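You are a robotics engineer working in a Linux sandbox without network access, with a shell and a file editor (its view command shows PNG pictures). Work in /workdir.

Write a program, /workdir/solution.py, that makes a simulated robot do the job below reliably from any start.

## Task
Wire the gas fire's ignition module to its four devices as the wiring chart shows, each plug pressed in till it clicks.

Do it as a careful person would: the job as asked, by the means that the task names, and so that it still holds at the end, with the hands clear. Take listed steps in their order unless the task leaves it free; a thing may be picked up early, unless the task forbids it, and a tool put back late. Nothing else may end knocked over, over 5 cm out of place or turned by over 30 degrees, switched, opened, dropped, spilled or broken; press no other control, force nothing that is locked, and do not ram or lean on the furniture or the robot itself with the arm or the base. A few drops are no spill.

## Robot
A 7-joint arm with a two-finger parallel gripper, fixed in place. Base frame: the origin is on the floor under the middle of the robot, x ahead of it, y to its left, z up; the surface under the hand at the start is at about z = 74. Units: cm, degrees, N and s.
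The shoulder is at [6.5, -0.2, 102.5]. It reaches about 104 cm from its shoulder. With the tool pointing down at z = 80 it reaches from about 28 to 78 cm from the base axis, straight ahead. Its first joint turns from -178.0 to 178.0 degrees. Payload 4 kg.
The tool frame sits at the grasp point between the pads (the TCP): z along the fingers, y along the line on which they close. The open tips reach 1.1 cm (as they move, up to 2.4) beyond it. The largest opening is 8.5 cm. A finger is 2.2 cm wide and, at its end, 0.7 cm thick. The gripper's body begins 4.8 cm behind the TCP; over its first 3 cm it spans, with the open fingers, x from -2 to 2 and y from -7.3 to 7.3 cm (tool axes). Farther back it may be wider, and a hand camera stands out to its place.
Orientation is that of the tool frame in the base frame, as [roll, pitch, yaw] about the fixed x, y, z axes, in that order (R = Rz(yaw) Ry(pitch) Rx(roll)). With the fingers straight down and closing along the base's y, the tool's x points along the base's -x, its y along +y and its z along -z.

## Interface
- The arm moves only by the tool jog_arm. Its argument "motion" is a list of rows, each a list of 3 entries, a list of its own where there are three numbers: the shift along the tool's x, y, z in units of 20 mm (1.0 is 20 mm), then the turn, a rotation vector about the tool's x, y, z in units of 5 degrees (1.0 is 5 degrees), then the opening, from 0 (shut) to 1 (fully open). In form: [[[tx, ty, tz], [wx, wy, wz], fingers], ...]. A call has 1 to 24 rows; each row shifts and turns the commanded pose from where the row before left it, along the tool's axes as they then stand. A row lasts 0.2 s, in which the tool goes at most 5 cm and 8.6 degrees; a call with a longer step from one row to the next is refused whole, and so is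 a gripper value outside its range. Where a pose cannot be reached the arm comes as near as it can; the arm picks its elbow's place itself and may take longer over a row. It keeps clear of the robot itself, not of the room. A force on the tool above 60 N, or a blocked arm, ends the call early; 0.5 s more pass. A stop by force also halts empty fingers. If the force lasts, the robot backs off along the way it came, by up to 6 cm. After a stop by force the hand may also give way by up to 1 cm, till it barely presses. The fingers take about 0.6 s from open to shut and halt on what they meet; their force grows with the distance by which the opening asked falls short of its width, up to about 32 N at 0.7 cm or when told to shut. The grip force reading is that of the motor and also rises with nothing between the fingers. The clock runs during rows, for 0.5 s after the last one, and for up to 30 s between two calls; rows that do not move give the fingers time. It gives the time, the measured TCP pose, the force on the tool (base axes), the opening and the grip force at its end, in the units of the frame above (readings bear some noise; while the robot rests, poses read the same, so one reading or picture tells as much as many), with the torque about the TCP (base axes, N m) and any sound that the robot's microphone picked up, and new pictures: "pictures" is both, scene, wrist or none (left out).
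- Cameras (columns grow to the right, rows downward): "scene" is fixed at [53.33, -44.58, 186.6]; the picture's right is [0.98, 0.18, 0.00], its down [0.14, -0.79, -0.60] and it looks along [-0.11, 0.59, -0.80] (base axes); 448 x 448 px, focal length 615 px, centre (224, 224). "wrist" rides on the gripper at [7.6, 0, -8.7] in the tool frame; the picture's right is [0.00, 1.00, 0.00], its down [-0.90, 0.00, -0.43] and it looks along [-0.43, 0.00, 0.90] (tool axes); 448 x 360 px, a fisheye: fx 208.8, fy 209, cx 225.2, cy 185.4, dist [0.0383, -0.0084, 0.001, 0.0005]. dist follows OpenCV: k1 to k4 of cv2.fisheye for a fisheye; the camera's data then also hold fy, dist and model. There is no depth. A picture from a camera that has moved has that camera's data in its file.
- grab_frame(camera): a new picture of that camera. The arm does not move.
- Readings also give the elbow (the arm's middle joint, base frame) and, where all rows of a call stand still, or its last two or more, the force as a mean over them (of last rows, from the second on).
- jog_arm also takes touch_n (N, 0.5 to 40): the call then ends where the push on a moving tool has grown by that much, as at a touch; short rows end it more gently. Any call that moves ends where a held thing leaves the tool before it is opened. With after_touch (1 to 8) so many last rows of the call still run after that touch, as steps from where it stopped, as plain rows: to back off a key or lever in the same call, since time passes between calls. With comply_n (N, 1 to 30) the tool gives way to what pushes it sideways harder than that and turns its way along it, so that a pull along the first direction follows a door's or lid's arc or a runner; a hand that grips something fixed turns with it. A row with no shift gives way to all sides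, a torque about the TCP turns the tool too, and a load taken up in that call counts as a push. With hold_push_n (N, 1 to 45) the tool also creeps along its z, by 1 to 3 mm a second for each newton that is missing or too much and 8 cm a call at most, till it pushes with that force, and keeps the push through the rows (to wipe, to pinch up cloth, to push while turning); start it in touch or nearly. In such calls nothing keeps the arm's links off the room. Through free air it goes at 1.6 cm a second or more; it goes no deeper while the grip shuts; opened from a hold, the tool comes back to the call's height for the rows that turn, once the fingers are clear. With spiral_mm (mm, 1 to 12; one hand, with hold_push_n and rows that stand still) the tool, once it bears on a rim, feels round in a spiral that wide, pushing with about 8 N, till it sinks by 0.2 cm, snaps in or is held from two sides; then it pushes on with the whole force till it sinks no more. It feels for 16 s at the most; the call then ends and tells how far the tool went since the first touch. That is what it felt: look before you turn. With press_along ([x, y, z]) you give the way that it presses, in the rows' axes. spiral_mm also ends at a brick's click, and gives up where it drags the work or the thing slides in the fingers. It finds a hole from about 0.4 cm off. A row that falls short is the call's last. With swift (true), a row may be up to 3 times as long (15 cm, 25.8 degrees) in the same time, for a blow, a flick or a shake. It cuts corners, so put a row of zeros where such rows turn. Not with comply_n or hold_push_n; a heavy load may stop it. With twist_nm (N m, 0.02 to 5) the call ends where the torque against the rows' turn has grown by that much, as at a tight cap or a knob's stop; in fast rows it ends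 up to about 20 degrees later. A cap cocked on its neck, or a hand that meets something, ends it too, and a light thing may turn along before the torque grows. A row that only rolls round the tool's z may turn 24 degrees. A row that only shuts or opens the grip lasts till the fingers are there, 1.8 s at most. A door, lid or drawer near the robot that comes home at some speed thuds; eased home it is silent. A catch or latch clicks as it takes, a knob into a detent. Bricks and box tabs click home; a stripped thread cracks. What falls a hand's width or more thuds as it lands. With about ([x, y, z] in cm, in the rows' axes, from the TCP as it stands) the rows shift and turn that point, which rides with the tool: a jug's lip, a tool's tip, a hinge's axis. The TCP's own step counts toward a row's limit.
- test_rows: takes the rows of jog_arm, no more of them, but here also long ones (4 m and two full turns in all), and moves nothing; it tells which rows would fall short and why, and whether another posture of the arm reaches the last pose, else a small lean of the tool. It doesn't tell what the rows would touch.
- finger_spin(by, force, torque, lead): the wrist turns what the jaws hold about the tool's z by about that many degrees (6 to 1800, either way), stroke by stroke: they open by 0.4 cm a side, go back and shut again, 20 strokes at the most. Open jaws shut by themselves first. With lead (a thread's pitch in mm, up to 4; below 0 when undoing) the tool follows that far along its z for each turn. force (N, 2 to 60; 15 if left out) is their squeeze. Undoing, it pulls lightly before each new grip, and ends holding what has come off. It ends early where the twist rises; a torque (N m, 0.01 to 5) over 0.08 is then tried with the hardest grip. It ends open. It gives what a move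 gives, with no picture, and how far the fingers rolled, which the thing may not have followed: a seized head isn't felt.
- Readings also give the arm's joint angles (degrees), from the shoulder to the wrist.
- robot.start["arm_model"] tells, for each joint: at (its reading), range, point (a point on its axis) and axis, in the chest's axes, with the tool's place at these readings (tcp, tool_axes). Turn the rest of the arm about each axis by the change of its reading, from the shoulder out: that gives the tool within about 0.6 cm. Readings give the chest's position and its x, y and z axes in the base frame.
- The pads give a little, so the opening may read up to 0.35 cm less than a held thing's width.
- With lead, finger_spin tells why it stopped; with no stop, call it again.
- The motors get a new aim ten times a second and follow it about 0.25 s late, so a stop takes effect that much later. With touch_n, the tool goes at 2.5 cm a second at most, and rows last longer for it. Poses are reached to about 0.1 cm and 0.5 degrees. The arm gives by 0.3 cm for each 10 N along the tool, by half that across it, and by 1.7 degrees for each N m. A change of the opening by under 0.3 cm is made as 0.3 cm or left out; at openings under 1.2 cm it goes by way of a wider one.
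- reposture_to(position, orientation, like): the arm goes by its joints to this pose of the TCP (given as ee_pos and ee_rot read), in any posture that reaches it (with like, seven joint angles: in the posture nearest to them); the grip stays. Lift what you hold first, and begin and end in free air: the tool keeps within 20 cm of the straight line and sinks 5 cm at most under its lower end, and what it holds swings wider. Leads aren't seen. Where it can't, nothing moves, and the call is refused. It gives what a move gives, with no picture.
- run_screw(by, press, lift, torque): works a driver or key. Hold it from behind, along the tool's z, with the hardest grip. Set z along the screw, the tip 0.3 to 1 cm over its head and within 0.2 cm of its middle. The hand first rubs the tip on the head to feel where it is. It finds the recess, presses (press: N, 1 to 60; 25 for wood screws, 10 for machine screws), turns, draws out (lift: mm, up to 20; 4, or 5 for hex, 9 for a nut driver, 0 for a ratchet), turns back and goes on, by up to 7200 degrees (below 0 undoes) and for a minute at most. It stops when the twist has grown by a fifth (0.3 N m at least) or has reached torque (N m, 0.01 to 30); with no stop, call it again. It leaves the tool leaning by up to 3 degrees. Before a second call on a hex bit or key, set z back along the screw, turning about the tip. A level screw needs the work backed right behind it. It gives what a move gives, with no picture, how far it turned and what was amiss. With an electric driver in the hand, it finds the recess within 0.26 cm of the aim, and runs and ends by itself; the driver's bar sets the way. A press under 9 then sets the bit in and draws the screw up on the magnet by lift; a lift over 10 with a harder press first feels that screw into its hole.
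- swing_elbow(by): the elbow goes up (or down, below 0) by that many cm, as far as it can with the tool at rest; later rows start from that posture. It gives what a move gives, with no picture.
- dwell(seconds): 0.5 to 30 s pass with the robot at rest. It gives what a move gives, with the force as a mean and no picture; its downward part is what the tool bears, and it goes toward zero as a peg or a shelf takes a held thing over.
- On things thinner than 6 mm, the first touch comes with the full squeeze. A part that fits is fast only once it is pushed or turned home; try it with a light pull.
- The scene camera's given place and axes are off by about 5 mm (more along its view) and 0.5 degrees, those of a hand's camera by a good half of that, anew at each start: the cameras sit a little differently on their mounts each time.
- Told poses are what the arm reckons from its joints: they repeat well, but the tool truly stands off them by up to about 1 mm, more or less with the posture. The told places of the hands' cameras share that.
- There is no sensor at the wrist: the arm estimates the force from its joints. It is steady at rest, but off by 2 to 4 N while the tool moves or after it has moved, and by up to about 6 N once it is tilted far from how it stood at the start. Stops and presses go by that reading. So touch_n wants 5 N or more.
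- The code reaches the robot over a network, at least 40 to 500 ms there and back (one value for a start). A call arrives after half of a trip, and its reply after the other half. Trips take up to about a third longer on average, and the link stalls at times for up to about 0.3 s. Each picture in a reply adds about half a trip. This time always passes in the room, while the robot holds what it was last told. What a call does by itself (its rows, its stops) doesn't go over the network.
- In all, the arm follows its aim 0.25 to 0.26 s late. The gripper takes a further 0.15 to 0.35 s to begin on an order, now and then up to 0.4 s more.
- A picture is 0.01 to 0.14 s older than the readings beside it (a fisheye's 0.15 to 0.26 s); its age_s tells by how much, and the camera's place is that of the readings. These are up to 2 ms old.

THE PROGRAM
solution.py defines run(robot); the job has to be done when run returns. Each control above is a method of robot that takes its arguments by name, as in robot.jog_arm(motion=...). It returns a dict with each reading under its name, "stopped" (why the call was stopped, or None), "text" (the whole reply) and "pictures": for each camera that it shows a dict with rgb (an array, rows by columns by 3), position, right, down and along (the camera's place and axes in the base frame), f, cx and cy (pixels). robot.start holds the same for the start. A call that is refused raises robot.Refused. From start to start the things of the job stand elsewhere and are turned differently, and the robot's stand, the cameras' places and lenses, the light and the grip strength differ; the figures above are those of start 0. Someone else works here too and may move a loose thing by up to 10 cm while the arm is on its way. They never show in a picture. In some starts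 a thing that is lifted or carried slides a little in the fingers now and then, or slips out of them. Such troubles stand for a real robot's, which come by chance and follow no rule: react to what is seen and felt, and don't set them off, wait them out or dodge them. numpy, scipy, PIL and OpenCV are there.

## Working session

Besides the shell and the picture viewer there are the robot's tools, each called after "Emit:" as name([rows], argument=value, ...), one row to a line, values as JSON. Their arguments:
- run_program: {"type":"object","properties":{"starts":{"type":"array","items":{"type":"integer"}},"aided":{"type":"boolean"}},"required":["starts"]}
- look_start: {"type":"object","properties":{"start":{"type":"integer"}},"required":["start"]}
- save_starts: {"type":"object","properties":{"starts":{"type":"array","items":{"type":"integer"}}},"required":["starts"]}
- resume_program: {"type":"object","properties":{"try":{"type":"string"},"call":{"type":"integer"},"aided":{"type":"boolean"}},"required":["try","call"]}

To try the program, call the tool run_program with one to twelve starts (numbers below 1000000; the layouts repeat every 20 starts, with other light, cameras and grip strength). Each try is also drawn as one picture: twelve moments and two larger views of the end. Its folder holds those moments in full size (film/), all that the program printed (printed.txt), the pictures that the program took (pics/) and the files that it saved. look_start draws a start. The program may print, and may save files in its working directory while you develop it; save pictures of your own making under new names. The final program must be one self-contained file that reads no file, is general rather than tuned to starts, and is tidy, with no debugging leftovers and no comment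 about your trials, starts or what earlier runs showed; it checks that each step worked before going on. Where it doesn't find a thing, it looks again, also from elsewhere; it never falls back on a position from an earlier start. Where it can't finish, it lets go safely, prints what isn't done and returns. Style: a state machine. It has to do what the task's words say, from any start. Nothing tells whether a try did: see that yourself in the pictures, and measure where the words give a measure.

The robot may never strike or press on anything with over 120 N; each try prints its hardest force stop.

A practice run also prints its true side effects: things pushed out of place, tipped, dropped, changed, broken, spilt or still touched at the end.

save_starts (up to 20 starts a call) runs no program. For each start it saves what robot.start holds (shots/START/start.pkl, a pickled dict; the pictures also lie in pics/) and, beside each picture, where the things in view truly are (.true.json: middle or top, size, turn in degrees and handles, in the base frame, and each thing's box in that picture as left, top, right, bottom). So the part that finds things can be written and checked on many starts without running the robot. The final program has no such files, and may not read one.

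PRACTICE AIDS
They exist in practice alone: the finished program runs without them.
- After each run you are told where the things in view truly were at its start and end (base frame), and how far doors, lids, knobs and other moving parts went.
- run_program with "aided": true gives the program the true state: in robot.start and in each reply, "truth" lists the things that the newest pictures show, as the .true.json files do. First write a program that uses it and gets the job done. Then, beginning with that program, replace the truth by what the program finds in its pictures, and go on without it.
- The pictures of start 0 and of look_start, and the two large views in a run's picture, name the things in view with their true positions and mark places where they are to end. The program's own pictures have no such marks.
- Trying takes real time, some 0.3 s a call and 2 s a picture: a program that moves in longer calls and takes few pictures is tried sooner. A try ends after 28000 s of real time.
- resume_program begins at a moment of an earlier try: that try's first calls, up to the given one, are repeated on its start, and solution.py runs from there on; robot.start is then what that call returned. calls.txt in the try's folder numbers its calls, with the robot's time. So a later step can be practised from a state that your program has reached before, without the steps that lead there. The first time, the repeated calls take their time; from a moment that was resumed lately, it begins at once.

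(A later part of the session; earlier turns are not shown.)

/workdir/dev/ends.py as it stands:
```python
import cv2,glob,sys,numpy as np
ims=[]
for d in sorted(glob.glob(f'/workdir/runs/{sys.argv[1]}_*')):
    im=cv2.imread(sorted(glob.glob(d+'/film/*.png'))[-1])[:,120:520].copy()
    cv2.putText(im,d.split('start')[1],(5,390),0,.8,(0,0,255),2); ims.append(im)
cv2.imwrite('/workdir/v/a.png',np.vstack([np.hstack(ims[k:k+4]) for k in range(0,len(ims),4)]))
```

Emit:
run_program(starts=[120,121,122,123,124,125,126,127,128,129,130,137], aided=false)

```text
start 120: the program ran to its end; ended at 1085 s after 358 calls; force stops 0; side effects: none; picture: runs/031_start120/film.png
truly, at the start (base frame, cm): red lead middle [49.8, 38.8, 74.4]; red plug middle [38.7, 35.6, 74.6], turned -45.0 degrees; red plug middle [46.4, 27.8, 74.6], turned -45.0 degrees; blue lead middle [42.5, 43.8, 74.3]; blue plug middle [32.7, 37.7, 74.6], turned -29.0 degrees; blue plug middle [42.3, 32.3, 74.6], turned -29.0 degrees; yellow lead middle [27.0, 56.1, 74.3]; yellow plug middle [15.9, 52.8, 74.6], turned -45.0 degrees; yellow plug middle [23.7, 45.0, 74.6], turned -45.0 degrees; green lead middle [68.7, 19.9, 74.3]; green plug middle [57.9, 15.7, 74.6], turned -41.0 degrees; green plug middle [66.3, 8.5, 74.6], turned -41.0 degrees; wiring chart middle [62.7, 52.3, 87.3], turned -36.0 degrees
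truly, at the end (base frame, cm): red lead middle [30.6, 29.5, 83.5]; red plug middle [23.2, 28.2, 79.0], turned -105.0 degrees; red plug middle [28.3, 23.0, 79.1], turned 31.0 degrees; blue lead middle [26.8, 31.1, 83.8]; blue plug middle [16.9, 34.5, 79.1], turned -108.0 degrees; blue plug middle [31.2, 20.1, 79.0], turned 114.0 degrees; yellow lead middle [43.4, 12.0, 82.6]; yellow plug middle [34.2, 17.1, 79.0], turned 54.0 degrees; yellow plug middle [48.6, 2.7, 79.1], turned 11.0 degrees; green lead middle [42.6, 13.2, 81.3]; green plug middle [42.3, 9.1, 79.1], turned -16.0 degrees; green plug middle [37.1, 14.2, 79.1], turned -43.0 degrees
All eight plugs have clicked home.

start 121: the program ran to its end; ended at 1026 s after 395 calls; force stops 0; side effects: none; picture: runs/031_start121/film.png
truly, at the start (base frame, cm): red lead middle [67.0, 34.9, 74.3]; red plug middle [55.9, 31.5, 74.6], turned -45.0 degrees; red plug middle [63.8, 23.8, 74.6], turned -45.0 degrees; blue lead middle [46.5, 48.1, 74.3]; blue plug middle [37.3, 41.1, 74.6], turned -24.0 degrees; blue plug middle [47.3, 36.6, 74.6], turned -24.0 degrees; yellow lead middle [43.7, 55.4, 74.4]; yellow plug middle [32.2, 57.2, 74.6], turned -70.0 degrees; yellow plug middle [35.9, 46.8, 74.7], turned -71.0 degrees; green lead middle [77.9, 20.3, 74.3]; green plug middle [66.8, 17.2, 74.6], turned -46.0 degrees; green plug middle [74.4, 9.2, 74.6], turned -46.0 degrees
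truly, at the end (base frame, cm): red lead middle [36.5, 30.4, 82.9]; red plug middle [30.3, 28.2, 79.0], turned -108.0 degrees; red plug middle [35.3, 23.1, 79.0], turned 113.0 degrees; blue lead middle [34.2, 31.0, 84.7]; blue plug middle [23.9, 34.5, 79.0], turned -110.0 degrees; blue plug middle [38.3, 20.1, 79.0], turned 25.0 degrees; yellow lead middle [51.5, 12.3, 81.3]; yellow plug middle [41.3, 17.1, 79.0], turned 145.0 degrees; yellow plug middle [55.7, 2.7, 79.0], turned 18.0 degrees; green lead middle [47.7, 14.4, 88.3]; green plug middle [49.4, 9.1, 79.1], turned -24.0 degrees; green plug middle [44.3, 14.2, 79.0], turned -124.0 degrees
regrip: the plug will not lie flat
All eight plugs have clicked home.

start 122: the program ran to its end; ended at 991 s after 364 calls; force stops 0; side effects: none; picture: runs/031_start122/film.png
truly, at the start (base frame, cm): red lead middle [56.8, -20.7, 74.3]; red plug middle [46.7, -15.1, 74.6], turned -90.0 degrees; red plug middle [46.6, -26.1, 74.6], turned -90.0 degrees; blue lead middle [62.2, -1.6, 74.3]; blue plug middle [52.1, 4.1, 74.6], turned -91.0 degrees; blue plug middle [51.9, -6.9, 74.6], turned -91.0 degrees; yellow lead middle [58.6, 11.8, 74.3]; yellow plug middle [51.2, 20.7, 74.6], turned -112.0 degrees; yellow plug middle [47.1, 10.5, 74.6], turned -112.0 degrees; green lead middle [60.1, -28.3, 74.4]; green plug middle [51.3, -20.9, 74.6], turned -102.0 degrees; green plug middle [49.1, -31.6, 74.6], turned -102.0 degrees
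truly, at the end (base frame, cm): red lead middle [36.0, -0.1, 80.4]; red plug middle [31.3, 3.5, 79.1], turned -179.0 degrees; red plug middle [31.3, -3.8, 79.0], turned 89.0 degrees; blue lead middle [35.6, 2.9, 82.2]; blue plug middle [31.3, 12.5, 79.0], turned -154.0 degrees; blue plug middle [31.3, -8.0, 79.1], turned 80.0 degrees; yellow lead middle [35.5, -22.9, 82.9]; yellow plug middle [31.3, -12.1, 79.0], turned 102.0 degrees; yellow plug middle [31.3, -32.5, 79.1], turned -29.0 degrees; green lead middle [37.3, -21.5, 82.1]; green plug middle [31.3, -16.3, 79.1], turned 155.0 degrees; green plug middle [31.3, -23.5, 79.1], turned -50.0 degrees
All eight plugs have clicked home.

start 123: the program ran to its end; ended at 1087 s after 368 calls; force stops 0; side effects: none; picture: runs/031_start123/film.png
truly, at the start (base frame, cm): red lead middle [61.1, -36.6, 74.3]; red plug middle [55.1, -26.7, 74.6], turned -119.0 degrees; red plug middle [49.6, -36.3, 74.6], turned -120.0 degrees; blue lead middle [55.5, -18.5, 74.3]; blue plug middle [44.6, -14.6, 74.6], turned -82.0 degrees; blue plug middle [46.2, -25.4, 74.6], turned -82.0 degrees; yellow lead middle [55.2, -0.3, 74.3]; yellow plug middle [47.4, 8.2, 74.6], turned -109.0 degrees; yellow plug middle [43.7, -2.1, 74.6], turned -109.0 degrees; green lead middle [68.2, -39.2, 74.3]; green plug middle [56.2, -35.3, 74.6], turned -66.0 degrees; green plug middle [60.7, -45.4, 74.6], turned -66.0 degrees; wiring chart middle [76.7, -14.9, 87.3], turned -92.0 degrees
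truly, at the end (base frame, cm): red lead middle [35.2, -15.0, 79.9]; red plug middle [31.3, -11.5, 79.0], turned 156.0 degrees; red plug middle [31.3, -18.8, 79.1], turned 106.0 degrees; blue lead middle [34.8, -12.2, 81.3]; blue plug middle [31.3, -2.5, 79.0], turned -171.0 degrees; blue plug middle [31.3, -22.9, 79.0], turned 108.0 degrees; yellow lead middle [34.9, -37.7, 81.3]; yellow plug middle [31.3, -27.1, 79.0], turned 96.0 degrees; yellow plug middle [31.3, -47.5, 79.0], turned -32.0 degrees; green lead middle [26.4, -33.7, 86.5]; green plug middle [31.2, -38.5, 79.1], turned -61.0 degrees; green plug middle [31.2, -31.4, 79.1], turned 166.0 degrees
All eight plugs have clicked home.

start 124: the program ran to its end; ended at 914 s after 340 calls; force stops 0; side effects: none; picture: runs/031_start124/film.png
truly, at the start (base frame, cm): red lead middle [57.7, 38.1, 74.3]; red plug middle [46.9, 35.0, 74.6], turned -44.0 degrees; red plug middle [54.8, 27.4, 74.6], turned -44.0 degrees; blue lead middle [55.4, 37.8, 74.3]; blue plug middle [43.8, 37.0, 74.6], turned -58.0 degrees; blue plug middle [49.7, 27.7, 74.6], turned -58.0 degrees; yellow lead middle [42.6, 54.4, 74.3]; yellow plug middle [32.9, 49.4, 74.6], turned -39.0 degrees; yellow plug middle [41.4, 42.4, 74.6], turned -39.0 degrees; green lead middle [66.9, 24.1, 74.3]; green plug middle [59.9, 14.9, 74.6], turned -10.0 degrees; green plug middle [70.7, 13.1, 74.6], turned -10.0 degrees; wiring chart middle [59.4, 58.0, 87.3], turned -48.0 degrees
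truly, at the end (base frame, cm): red lead middle [29.8, 29.5, 82.3]; red plug middle [23.2, 28.2, 79.0], turned -106.0 degrees; red plug middle [28.3, 23.0, 79.1], turned 121.0 degrees; blue lead middle [27.2, 31.2, 83.6]; blue plug middle [16.8, 34.5, 79.0], turned -107.0 degrees; blue plug middle [31.2, 20.1, 79.0], turned 31.0 degrees; yellow lead middle [44.3, 12.5, 81.5]; yellow plug middle [34.2, 17.1, 79.0], turned 144.0 degrees; yellow plug middle [48.7, 2.7, 79.1], turned 11.0 degrees; green lead middle [41.1, 13.6, 81.3]; green plug middle [42.3, 9.0, 79.0], turned -15.0 degrees; green plug middle [37.1, 14.2, 79.0], turned -43.0 degrees
All eight plugs have clicked home.

start 125: the program ran to its end; ended at 1037 s after 367 calls; force stops 0; side effects: none; picture: runs/031_start125/film.png
truly, at the start (base frame, cm): red lead middle [58.9, -16.4, 74.4]; red plug middle [47.4, -15.2, 74.6], turned -68.0 degrees; red plug middle [51.6, -25.3, 74.6], turned -68.0 degrees; blue lead middle [60.5, -7.9, 74.3]; blue plug middle [53.4, 1.1, 74.6], turned -114.0 degrees; blue plug middle [49.0, -8.9, 74.7], turned -111.0 degrees; yellow lead middle [66.0, 12.7, 74.3]; yellow plug middle [55.9, 18.3, 74.6], turned -90.0 degrees; yellow plug middle [55.8, 7.3, 74.6], turned -90.0 degrees; green lead middle [54.9, -46.1, 74.3]; green plug middle [49.3, -36.1, 74.6], turned -122.0 degrees; green plug middle [43.4, -45.3, 74.6], turned -122.0 degrees
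truly, at the end (base frame, cm): red lead middle [35.4, -2.4, 79.5]; red plug middle [31.3, 3.5, 79.0], turned -179.0 degrees; red plug middle [31.3, -3.7, 79.0], turned 14.0 degrees; blue lead middle [31.4, 2.3, 81.7]; blue plug middle [31.3, -7.9, 79.0], turned -62.0 degrees; blue plug middle [31.3, 12.5, 79.0], turned -154.0 degrees; yellow lead middle [35.1, -22.7, 81.4]; yellow plug middle [31.3, -12.1, 79.0], turned 102.0 degrees; yellow plug middle [31.3, -32.5, 79.0], turned -30.0 degrees; green lead middle [29.0, -16.1, 84.3]; green plug middle [31.3, -16.3, 79.0], turned 65.0 degrees; green plug middle [31.3, -23.5, 79.0], turned -66.0 degrees
All eight plugs have clicked home.

start 126: the program ran to its end; ended at 993 s after 353 calls; force stops 0; side effects: none; picture: runs/031_start126/film.png
truly, at the start (base frame, cm): red lead middle [59.6, -8.2, 74.3]; red plug middle [48.2, -7.1, 74.6], turned -67.0 degrees; red plug middle [52.4, -17.3, 74.6], turned -67.0 degrees; blue lead middle [59.8, -7.2, 74.4]; blue plug middle [49.6, -2.0, 74.6], turned -83.0 degrees; blue plug middle [49.8, -13.3, 74.6], turned -89.0 degrees; yellow lead middle [58.7, 15.6, 74.3]; yellow plug middle [47.3, 17.8, 74.6], turned -72.0 degrees; yellow plug middle [50.6, 7.3, 74.6], turned -72.0 degrees; green lead middle [58.6, -42.2, 74.3]; green plug middle [47.9, -37.8, 74.6], turned -84.0 degrees; green plug middle [49.0, -48.8, 74.6], turned -84.0 degrees
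truly, at the end (base frame, cm): red lead middle [36.2, -4.5, 80.7]; red plug middle [31.3, -1.5, 79.0], turned 176.0 degrees; red plug middle [31.3, -8.7, 79.0], turned 101.0 degrees; blue lead middle [35.5, -2.2, 82.2]; blue plug middle [31.3, 7.5, 79.0], turned -164.0 degrees; blue plug middle [31.3, -13.0, 79.1], turned 79.0 degrees; yellow lead middle [33.9, -27.3, 82.5]; yellow plug middle [31.3, -17.1, 79.0], turned 10.0 degrees; yellow plug middle [31.3, -37.5, 79.0], turned -33.0 degrees; green lead middle [34.2, -26.7, 81.5]; green plug middle [31.3, -28.5, 79.1], turned -78.0 degrees; green plug middle [31.3, -21.3, 79.0], turned -115.0 degrees
All eight plugs have clicked home.

start 127: the program ran to its end; ended at 976 s after 354 calls; force stops 0; side effects: none; picture: runs/031_start127/film.png
truly, at the start (base frame, cm): red lead middle [59.7, -28.0, 74.3]; red plug middle [50.6, -21.0, 74.6], turned -99.0 degrees; red plug middle [48.8, -31.9, 74.6], turned -99.0 degrees; blue lead middle [56.0, -14.8, 74.3]; blue plug middle [47.9, -6.6, 74.6], turned -107.0 degrees; blue plug middle [44.7, -17.1, 74.6], turned -107.0 degrees; yellow lead middle [60.6, 1.1, 74.3]; yellow plug middle [54.3, 10.8, 74.6], turned -119.0 degrees; yellow plug middle [49.0, 1.2, 74.6], turned -119.0 degrees; green lead middle [55.4, -47.0, 74.3]; green plug middle [45.7, -40.7, 74.6], turned -95.0 degrees; green plug middle [44.8, -51.7, 74.6], turned -95.0 degrees
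truly, at the end (base frame, cm): red lead middle [37.3, -10.6, 82.1]; red plug middle [31.3, -6.5, 79.0], turned 166.0 degrees; red plug middle [31.3, -13.7, 79.0], turned 17.0 degrees; blue lead middle [36.0, -7.2, 82.6]; blue plug middle [31.3, 2.5, 79.0], turned -174.0 degrees; blue plug middle [31.4, -18.0, 79.1], turned 32.0 degrees; yellow lead middle [34.7, -32.8, 81.1]; yellow plug middle [31.3, -22.1, 79.0], turned 94.0 degrees; yellow plug middle [31.3, -42.5, 79.0], turned -30.0 degrees; green lead middle [27.9, -27.1, 85.3]; green plug middle [31.3, -26.3, 79.0], turned 65.0 degrees; green plug middle [31.3, -33.5, 79.0], turned -60.0 degrees
All eight plugs have clicked home.

start 128: the program ran to its end; ended at 1004 s after 400 calls; force stops 0; side effects: none; picture: runs/031_start128/film.png
truly, at the start (base frame, cm): red lead middle [61.8, 39.6, 74.3]; red plug middle [54.6, 30.5, 74.6], turned -17.0 degrees; red plug middle [65.3, 28.6, 74.6], turned -9.0 degrees; blue lead middle [60.1, 37.5, 74.4]; blue plug middle [49.0, 34.4, 74.6], turned -45.0 degrees; blue plug middle [56.6, 26.5, 74.6], turned -46.0 degrees; yellow lead middle [52.4, 55.5, 74.3]; yellow plug middle [43.5, 49.0, 74.6], turned -31.0 degrees; yellow plug middle [52.9, 43.3, 74.6], turned -31.0 degrees; green lead middle [85.3, 25.8, 74.3]; green plug middle [73.6, 22.3, 74.6], turned -9.0 degrees; green plug middle [84.5, 20.6, 74.6], turned -9.0 degrees
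truly, at the end (base frame, cm): red lead middle [47.1, 26.7, 82.3]; red plug middle [40.9, 24.6, 79.0], turned -107.0 degrees; red plug middle [46.0, 19.5, 79.0], turned 117.0 degrees; blue lead middle [45.0, 26.9, 83.5]; blue plug middle [34.5, 31.0, 79.0], turned -110.0 degrees; blue plug middle [49.0, 16.5, 79.1], turned 44.0 degrees; yellow lead middle [61.7, 9.0, 81.1]; yellow plug middle [51.9, 13.6, 79.0], turned 144.0 degrees; yellow plug middle [66.3, -0.9, 79.0], turned 22.0 degrees; green lead middle [56.7, 9.4, 84.2]; green plug middle [60.0, 5.5, 79.0], turned -15.0 degrees; green plug middle [54.9, 10.6, 79.0], turned -124.0 degrees
press: no click
All eight plugs have clicked home.

start 129: the program ran to its end; ended at 1180 s after 458 calls; force stops 0; side effects: none; picture: runs/031_start129/film.png
truly, at the start (base frame, cm): red lead middle [60.7, 39.6, 74.3]; red plug middle [49.2, 39.0, 74.6], turned -59.0 degrees; red plug middle [54.9, 29.6, 74.6], turned -59.0 degrees; blue lead middle [44.0, 49.1, 74.4]; blue plug middle [32.5, 48.5, 74.6], turned -59.0 degrees; blue plug middle [38.2, 39.1, 74.6], turned -59.0 degrees; yellow lead middle [40.0, 59.7, 74.3]; yellow plug middle [29.1, 54.7, 74.6], turned -38.0 degrees; yellow plug middle [39.3, 48.2, 74.6], turned -36.0 degrees; green lead middle [71.8, 19.1, 74.3]; green plug middle [60.3, 20.3, 74.6], turned -68.0 degrees; green plug middle [64.5, 10.1, 74.6], turned -68.0 degrees
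truly, at the end (base frame, cm): red lead middle [29.0, 36.0, 80.8]; red plug middle [23.2, 35.2, 79.0], turned -109.0 degrees; red plug middle [28.4, 30.1, 79.1], turned 144.0 degrees; blue lead middle [26.3, 37.9, 82.9]; blue plug middle [16.8, 41.6, 79.1], turned -105.0 degrees; blue plug middle [31.3, 27.1, 79.0], turned 146.0 degrees; yellow lead middle [44.1, 19.0, 81.0]; yellow plug middle [34.3, 24.2, 79.0], turned 138.0 degrees; yellow plug middle [48.7, 9.8, 79.0], turned 14.0 degrees; green lead middle [34.8, 18.6, 85.7]; green plug middle [42.3, 16.1, 79.0], turned -13.0 degrees; green plug middle [37.2, 21.2, 79.0], turned -117.0 degrees
regrip: the plug will not lie flat
regrip: the plug will not lie flat
All eight plugs have clicked home.

start 130: the program ran to its end; ended at 1274 s after 505 calls; force stops 0; side effects: none; picture: runs/031_start130/film.png
truly, at the start (base frame, cm): red lead middle [58.3, -19.7, 74.3]; red plug middle [53.1, -9.4, 74.6], turned -124.0 degrees; red plug middle [46.9, -18.4, 74.6], turned -124.0 degrees; blue lead middle [56.0, -2.3, 74.3]; blue plug middle [46.5, 4.2, 74.6], turned -96.0 degrees; blue plug middle [45.3, -6.8, 74.6], turned -96.0 degrees; yellow lead middle [52.9, 31.5, 74.3]; yellow plug middle [41.4, 30.6, 74.6], turned -58.0 degrees; yellow plug middle [47.3, 21.4, 74.6], turned -58.0 degrees; green lead middle [62.8, -31.5, 74.3]; green plug middle [58.5, -23.7, 74.6], turned -123.0 degrees; green plug middle [52.6, -33.0, 74.6], turned -122.0 degrees; wiring chart middle [73.9, -9.4, 87.3], turned -86.0 degrees
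truly, at the end (base frame, cm): red lead middle [37.3, 4.5, 81.5]; red plug middle [31.3, 8.5, 79.0], turned -160.0 degrees; red plug middle [31.3, 1.3, 79.0], turned 10.0 degrees; blue lead middle [35.5, 7.8, 82.7]; blue plug middle [31.3, 17.5, 79.0], turned -152.0 degrees; blue plug middle [31.3, -2.9, 79.0], turned 91.0 degrees; yellow lead middle [35.2, -17.2, 82.8]; yellow plug middle [31.4, -7.1, 79.0], turned 7.0 degrees; yellow plug middle [31.3, -27.5, 79.0], turned -32.0 degrees; green lead middle [35.6, -16.5, 82.7]; green plug middle [31.3, -11.3, 79.0], turned 155.0 degrees; green plug middle [31.3, -18.5, 79.0], turned -44.0 degrees
aim: the plug has slid in the jaws
press: the pin finds no hole
press: the pin finds no hole
All eight plugs have clicked home.

start 137: the program ran to its end; ended at 1316 s after 427 calls; force stops 0; side effects: none; picture: runs/031_start137/film.png
truly, at the start (base frame, cm): red lead middle [56.1, -3.4, 74.3]; red plug middle [47.2, 4.7, 74.6], turned -104.0 degrees; red plug middle [45.4, -6.2, 74.6], turned -104.0 degrees; blue lead middle [55.7, 7.3, 74.4]; blue plug middle [44.5, 10.1, 74.6], turned -72.0 degrees; blue plug middle [47.5, -0.8, 74.6], turned -79.0 degrees; yellow lead middle [59.3, 17.0, 74.4]; yellow plug middle [53.9, 27.2, 74.6], turned -124.0 degrees; yellow plug middle [47.8, 18.2, 74.6], turned -122.0 degrees; green lead middle [56.8, -27.1, 74.3]; green plug middle [46.4, -22.1, 74.6], turned -88.0 degrees; green plug middle [46.8, -33.1, 74.6], turned -88.0 degrees; wiring chart middle [77.9, -11.4, 87.3], turned -96.0 degrees
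truly, at the end (base frame, cm): red lead middle [37.6, 4.9, 83.2]; red plug middle [31.3, 8.5, 79.0], turned -161.0 degrees; red plug middle [31.3, 1.3, 79.0], turned 10.0 degrees; blue lead middle [35.6, 7.7, 79.8]; blue plug middle [31.3, 17.5, 79.0], turned -146.0 degrees; blue plug middle [31.3, -2.9, 79.0], turned 24.0 degrees; yellow lead middle [46.3, 0.5, 76.7]; yellow plug middle [46.0, 6.6, 74.6], turned -100.0 degrees; yellow plug middle [38.7, 8.8, 75.7], turned 180.0 degrees; green lead middle [27.7, -12.4, 85.4]; green plug middle [31.3, -11.3, 79.0], turned 66.0 degrees; green plug middle [31.3, -18.5, 79.0], turned -44.0 degrees
take: the jaws missed the plug
choose: no yellow plug within reach
choose: no yellow plug within reach
choose: no yellow plug within reach
choose: no yellow plug within reach
Not done: the yellow plug is not in the pilot burner socket.
Not done: the yellow plug is not in the module PILOT socket.
```

View /workdir/runs/031_start137/film.png

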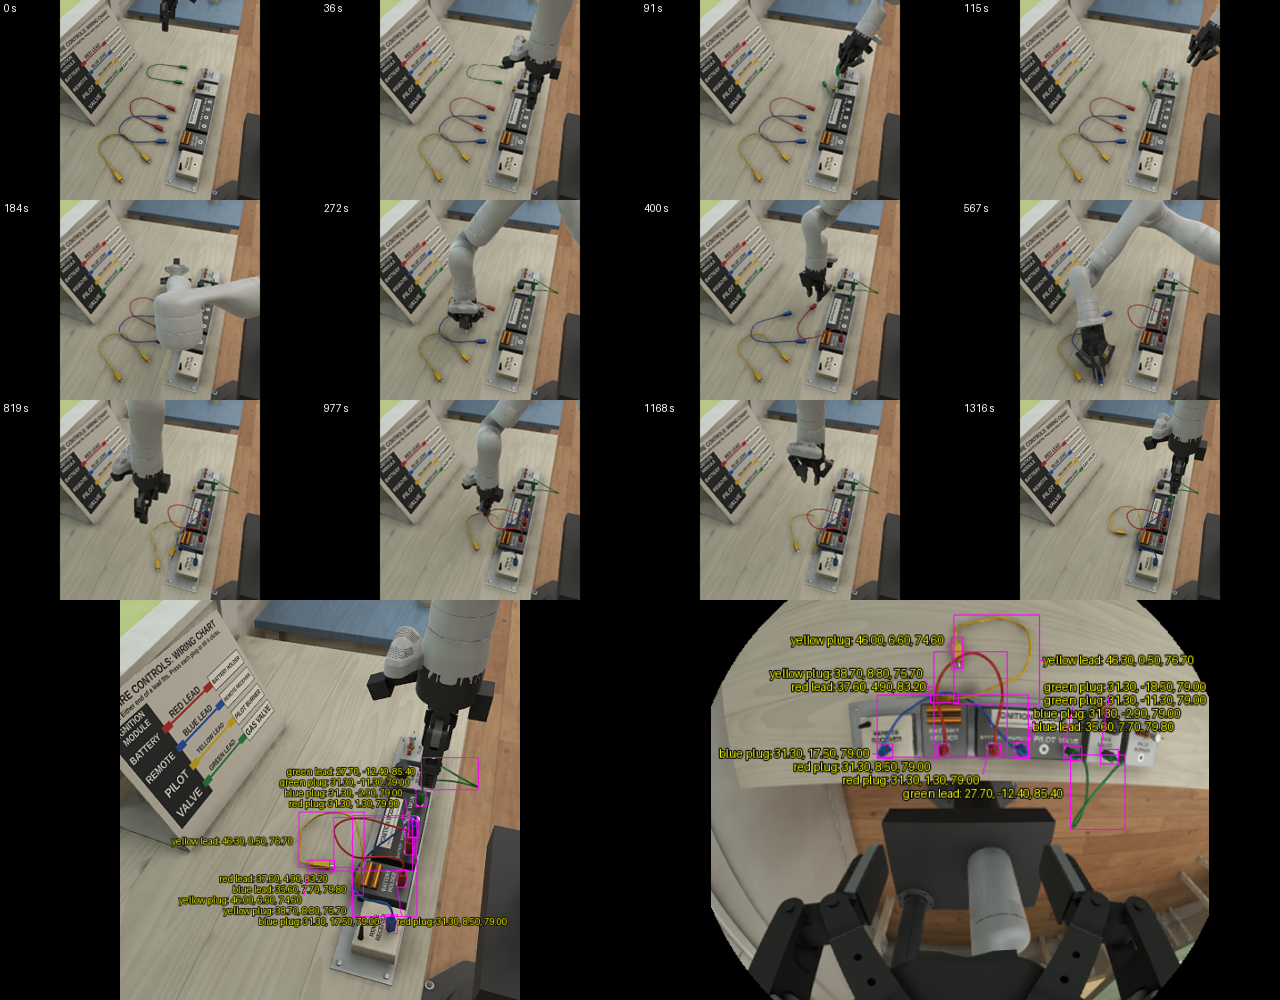

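```bash
cd /workdir && ls runs/031_start137/pics | grep wrist.png | tail -75 | tr '\n' ' '; tail -125 runs/031_start137/calls.txt | tr '\n' ';'; cat dev/lib0.py | head -30
```

```text
382_wrist.png 383_wrist.png 384_wrist.png 385_wrist.png 386_wrist.png 388_wrist.png 389_wrist.png 390_wrist.png 391_wrist.png 392_wrist.png 393_wrist.png 394_wrist.png 395_wrist.png 396_wrist.png 397_wrist.png 398_wrist.png 400_wrist.png 401_wrist.png 402_wrist.png 403_wrist.png 404_wrist.png 405_wrist.png 406_wrist.png 407_wrist.png 408_wrist.png 409_wrist.png 410_wrist.png 411_wrist.png 412_wrist.png 413_wrist.png 414_wrist.png 415_wrist.png 416_wrist.png 417_wrist.png 418_wrist.png 419_wrist.png 421_wrist.png 422_wrist.png 423_wrist.png 424_wrist.png 425_wrist.png 426_wrist.png 427_wrist.png 428_wrist.png 429_wrist.png 431_wrist.png 432_wrist.png 433_wrist.png 434_wrist.png 435_wrist.png 436_wrist.png 437_wrist.png 438_wrist.png 439_wrist.png 440_wrist.png 451_wrist.png 452_wrist.png 453_wrist.png 454_wrist.png 455_wrist.png 456_wrist.png 457_wrist.png 458_wrist.png 459_wrist.png 460_wrist.png 461_wrist.png 462_wrist.png 464_wrist.png 465_wrist.png 466_wrist.png 474_wrist.png 476_wrist.png 477_wrist.png 478_wrist.png 479_wrist.png 303 873.5 s test_rows;304 874.8 s jog_arm;305 876.1 s jog_arm;306 878.3 s jog_arm;307 880.1 s jog_arm;308 886.3 s jog_arm;309 887.5 s jog_arm;310 891.5 s jog_arm;311 893.5 s jog_arm;312 895.5 s jog_arm;313 897.6 s jog_arm;314 899.7 s jog_arm;315 904.1 s reposture_to;316 914.5 s jog_arm;317 916.6 s jog_arm;318 918.6 s jog_arm;319 920.7 s jog_arm;320 922.7 s jog_arm;321 924.4 s jog_arm;322 926.4 s jog_arm;323 930.9 s jog_arm;324 932.9 s jog_arm;325 935.1 s jog_arm;326 962.6 s jog_arm;327 964.6 s jog_arm;328 966.2 s jog_arm;329 976.5 s jog_arm;330 978.3 s jog_arm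;331 984.4 s jog_arm;332 985.8 s jog_arm;333 987.6 s jog_arm;334 989.6 s jog_arm;335 991.6 s jog_arm;336 993.7 s jog_arm;337 995.7 s jog_arm;338 998.5 s reposture_to;339 1003.6 s jog_arm;340 1005.6 s jog_arm;341 1007.7 s jog_arm;342 1009.7 s jog_arm;343 1011.8 s jog_arm;344 1013.4 s jog_arm;345 1015.4 s jog_arm;346 1019.9 s jog_arm;347 1021.9 s jog_arm;348 1024.2 s jog_arm;349 1031.8 s jog_arm;350 1033.8 s jog_arm;351 1035.9 s jog_arm;352 1037.9 s jog_arm;353 1040.0 s jog_arm;354 1041.6 s jog_arm;355 1043.7 s jog_arm;356 1048.1 s jog_arm;357 1050.2 s jog_arm;358 1052.4 s jog_arm;359 1060.0 s jog_arm;360 1062.1 s jog_arm;361 1064.1 s jog_arm;362 1066.1 s jog_arm;363 1068.2 s jog_arm;364 1069.8 s jog_arm;365 1071.9 s jog_arm;366 1076.3 s jog_arm;367 1078.4 s jog_arm;368 1080.6 s jog_arm;369 1088.5 s jog_arm;370 1090.6 s jog_arm;371 1092.7 s jog_arm;372 1094.7 s jog_arm;373 1096.8 s jog_arm;374 1098.7 s jog_arm;375 1100.8 s jog_arm;376 1105.4 s jog_arm;377 1107.4 s jog_arm;378 1109.7 s jog_arm;379 1112.7 s reposture_to;380 1120.2 s jog_arm;381 1122.3 s jog_arm;382 1124.3 s jog_arm;383 1126.4 s jog_arm;384 1128.4 s jog_arm;385 1130.1 s jog_arm;386 1132.1 s jog_arm;387 1136.6 s jog_arm;388 1138.6 s jog_arm;389 1140.8 s jog_arm;390 1168.2 s jog_arm;391 1171.2 s jog_arm;392 1173.2 s jog_arm;393 1174.8 s jog_arm;394 1185.9 s jog_arm;395 1187.7 s jog_arm;396 1193.7 s jog_arm;397 1194.9 s jog_arm;398 1198.1 s jog_arm;399 1201.1 s jog_arm;400 1203.2 s jog_arm;401 1205.2 s jog_arm;402 1207.2 s jog_arm;403 1209.3 s jog_arm;404 1219.0 s jog_arm;405 1221.0 s jog_arm;406 1223.1 s jog_arm;407 1225.2 s jog_arm;408 1227.2 s jog_arm;409 1228.9 s jog_arm;410 1231.0 s jog_arm;411 1235.5 s jog_arm;412 1237.5 s jog_arm;413 1239.8 s jog_arm;414 1272.8 s jog_arm;415 1275.0 s jog_arm;416 1276.8 s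 jog_arm;417 1286.5 s jog_arm;418 1288.1 s jog_arm;419 1294.2 s jog_arm;420 1295.4 s jog_arm;421 1297.4 s jog_arm;422 1299.4 s jog_arm;423 1301.5 s jog_arm;424 1303.5 s jog_arm;425 1305.6 s jog_arm;426 1308.5 s reposture_to;427 1316.3 s jog_arm;import numpy as np, cv2, pickle, json
from scipy.spatial.transform import Rotation as Rot

def unit(v):
    v=np.asarray(v,float); return v/np.linalg.norm(v)
def cam_axes(c): return np.array([c['right'],c['down'],c['along']],float)
def project(c,P):
    q=(np.asarray(P,float)-np.asarray(c['position']))@cam_axes(c).T
    if 'dist' not in c:
        return np.stack([c['cx']+c['f']*q[...,0]/q[...,2],c['cy']+c['f']*q[...,1]/q[...,2]],-1)
    r=np.hypot(q[...,0],q[...,1])+1e-9; t=np.arctan2(r,q[...,2]); k=c['dist']; t2=t*t
    d=t*(1+t2*(k[0]+t2*(k[1]+t2*(k[2]+t2*k[3]))))/r
    return np.stack([c['cx']+c['f']*d*q[...,0],c['cy']+c['fy']*d*q[...,1]],-1)
def ray(c,uv):
    uv=np.asarray(uv,float)
    x=(uv[...,0]-c['cx'])/c['f']; y=(uv[...,1]-c['cy'])/c.get('fy',c['f'])
    if 'dist' not in c: q=np.stack([x,y,np.ones_like(x)],-1)
    else:
        d=np.hypot(x,y)+1e-9; t=d.copy(); k=c['dist']
        for _ in range(8):
            t2=t*t; t=d/(1+t2*(k[0]+t2*(k[1]+t2*(k[2]+t2*k[3]))))
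        q=np.stack([x/d*np.sin(t),y/d*np.sin(t),np.cos(t)],-1)
    q=q@cam_axes(c); return q/np.linalg.norm(q,axis=-1,keepdims=True)
def on_plane(c,uv,z):
    d=ray(c,uv); p=np.asarray(c['position'])
    return p+d*((z-p[2])/d[...,2])[...,None]
def topview(c,z,o,ex,ey,w,h,res):
    i,j=np.meshgrid(np.arange(w),np.arange(h))
    P=np.array([o[0],o[1],z])+i[...,None]*res*np.array([*ex,0])+j[...,None]*res*np.array([*ey,0])
    uv=project(c,P).astype(np.float32)
```

```bash
cd /workdir && ls && cmp solution.py dev/final_v9.py && wc -l solution.py src/*.py && python3 dev/ends.py 031 && ls runs | tail -15
```

```text
build.sh
cache
dev
pics
runs
shots
solution.py
src
start0
v
  1535 solution.py
   139 src/a_head.py
   449 src/b_vision.py
   141 src/c_arm.py
   378 src/d_plan.py
   428 src/e_job.py
  3070 total
028_start103
029_start103
030_start103
031_start120
031_start121
031_start122
031_start123
031_start124
031_start125
031_start126
031_start127
031_start128
031_start129
031_start130
031_start137
```

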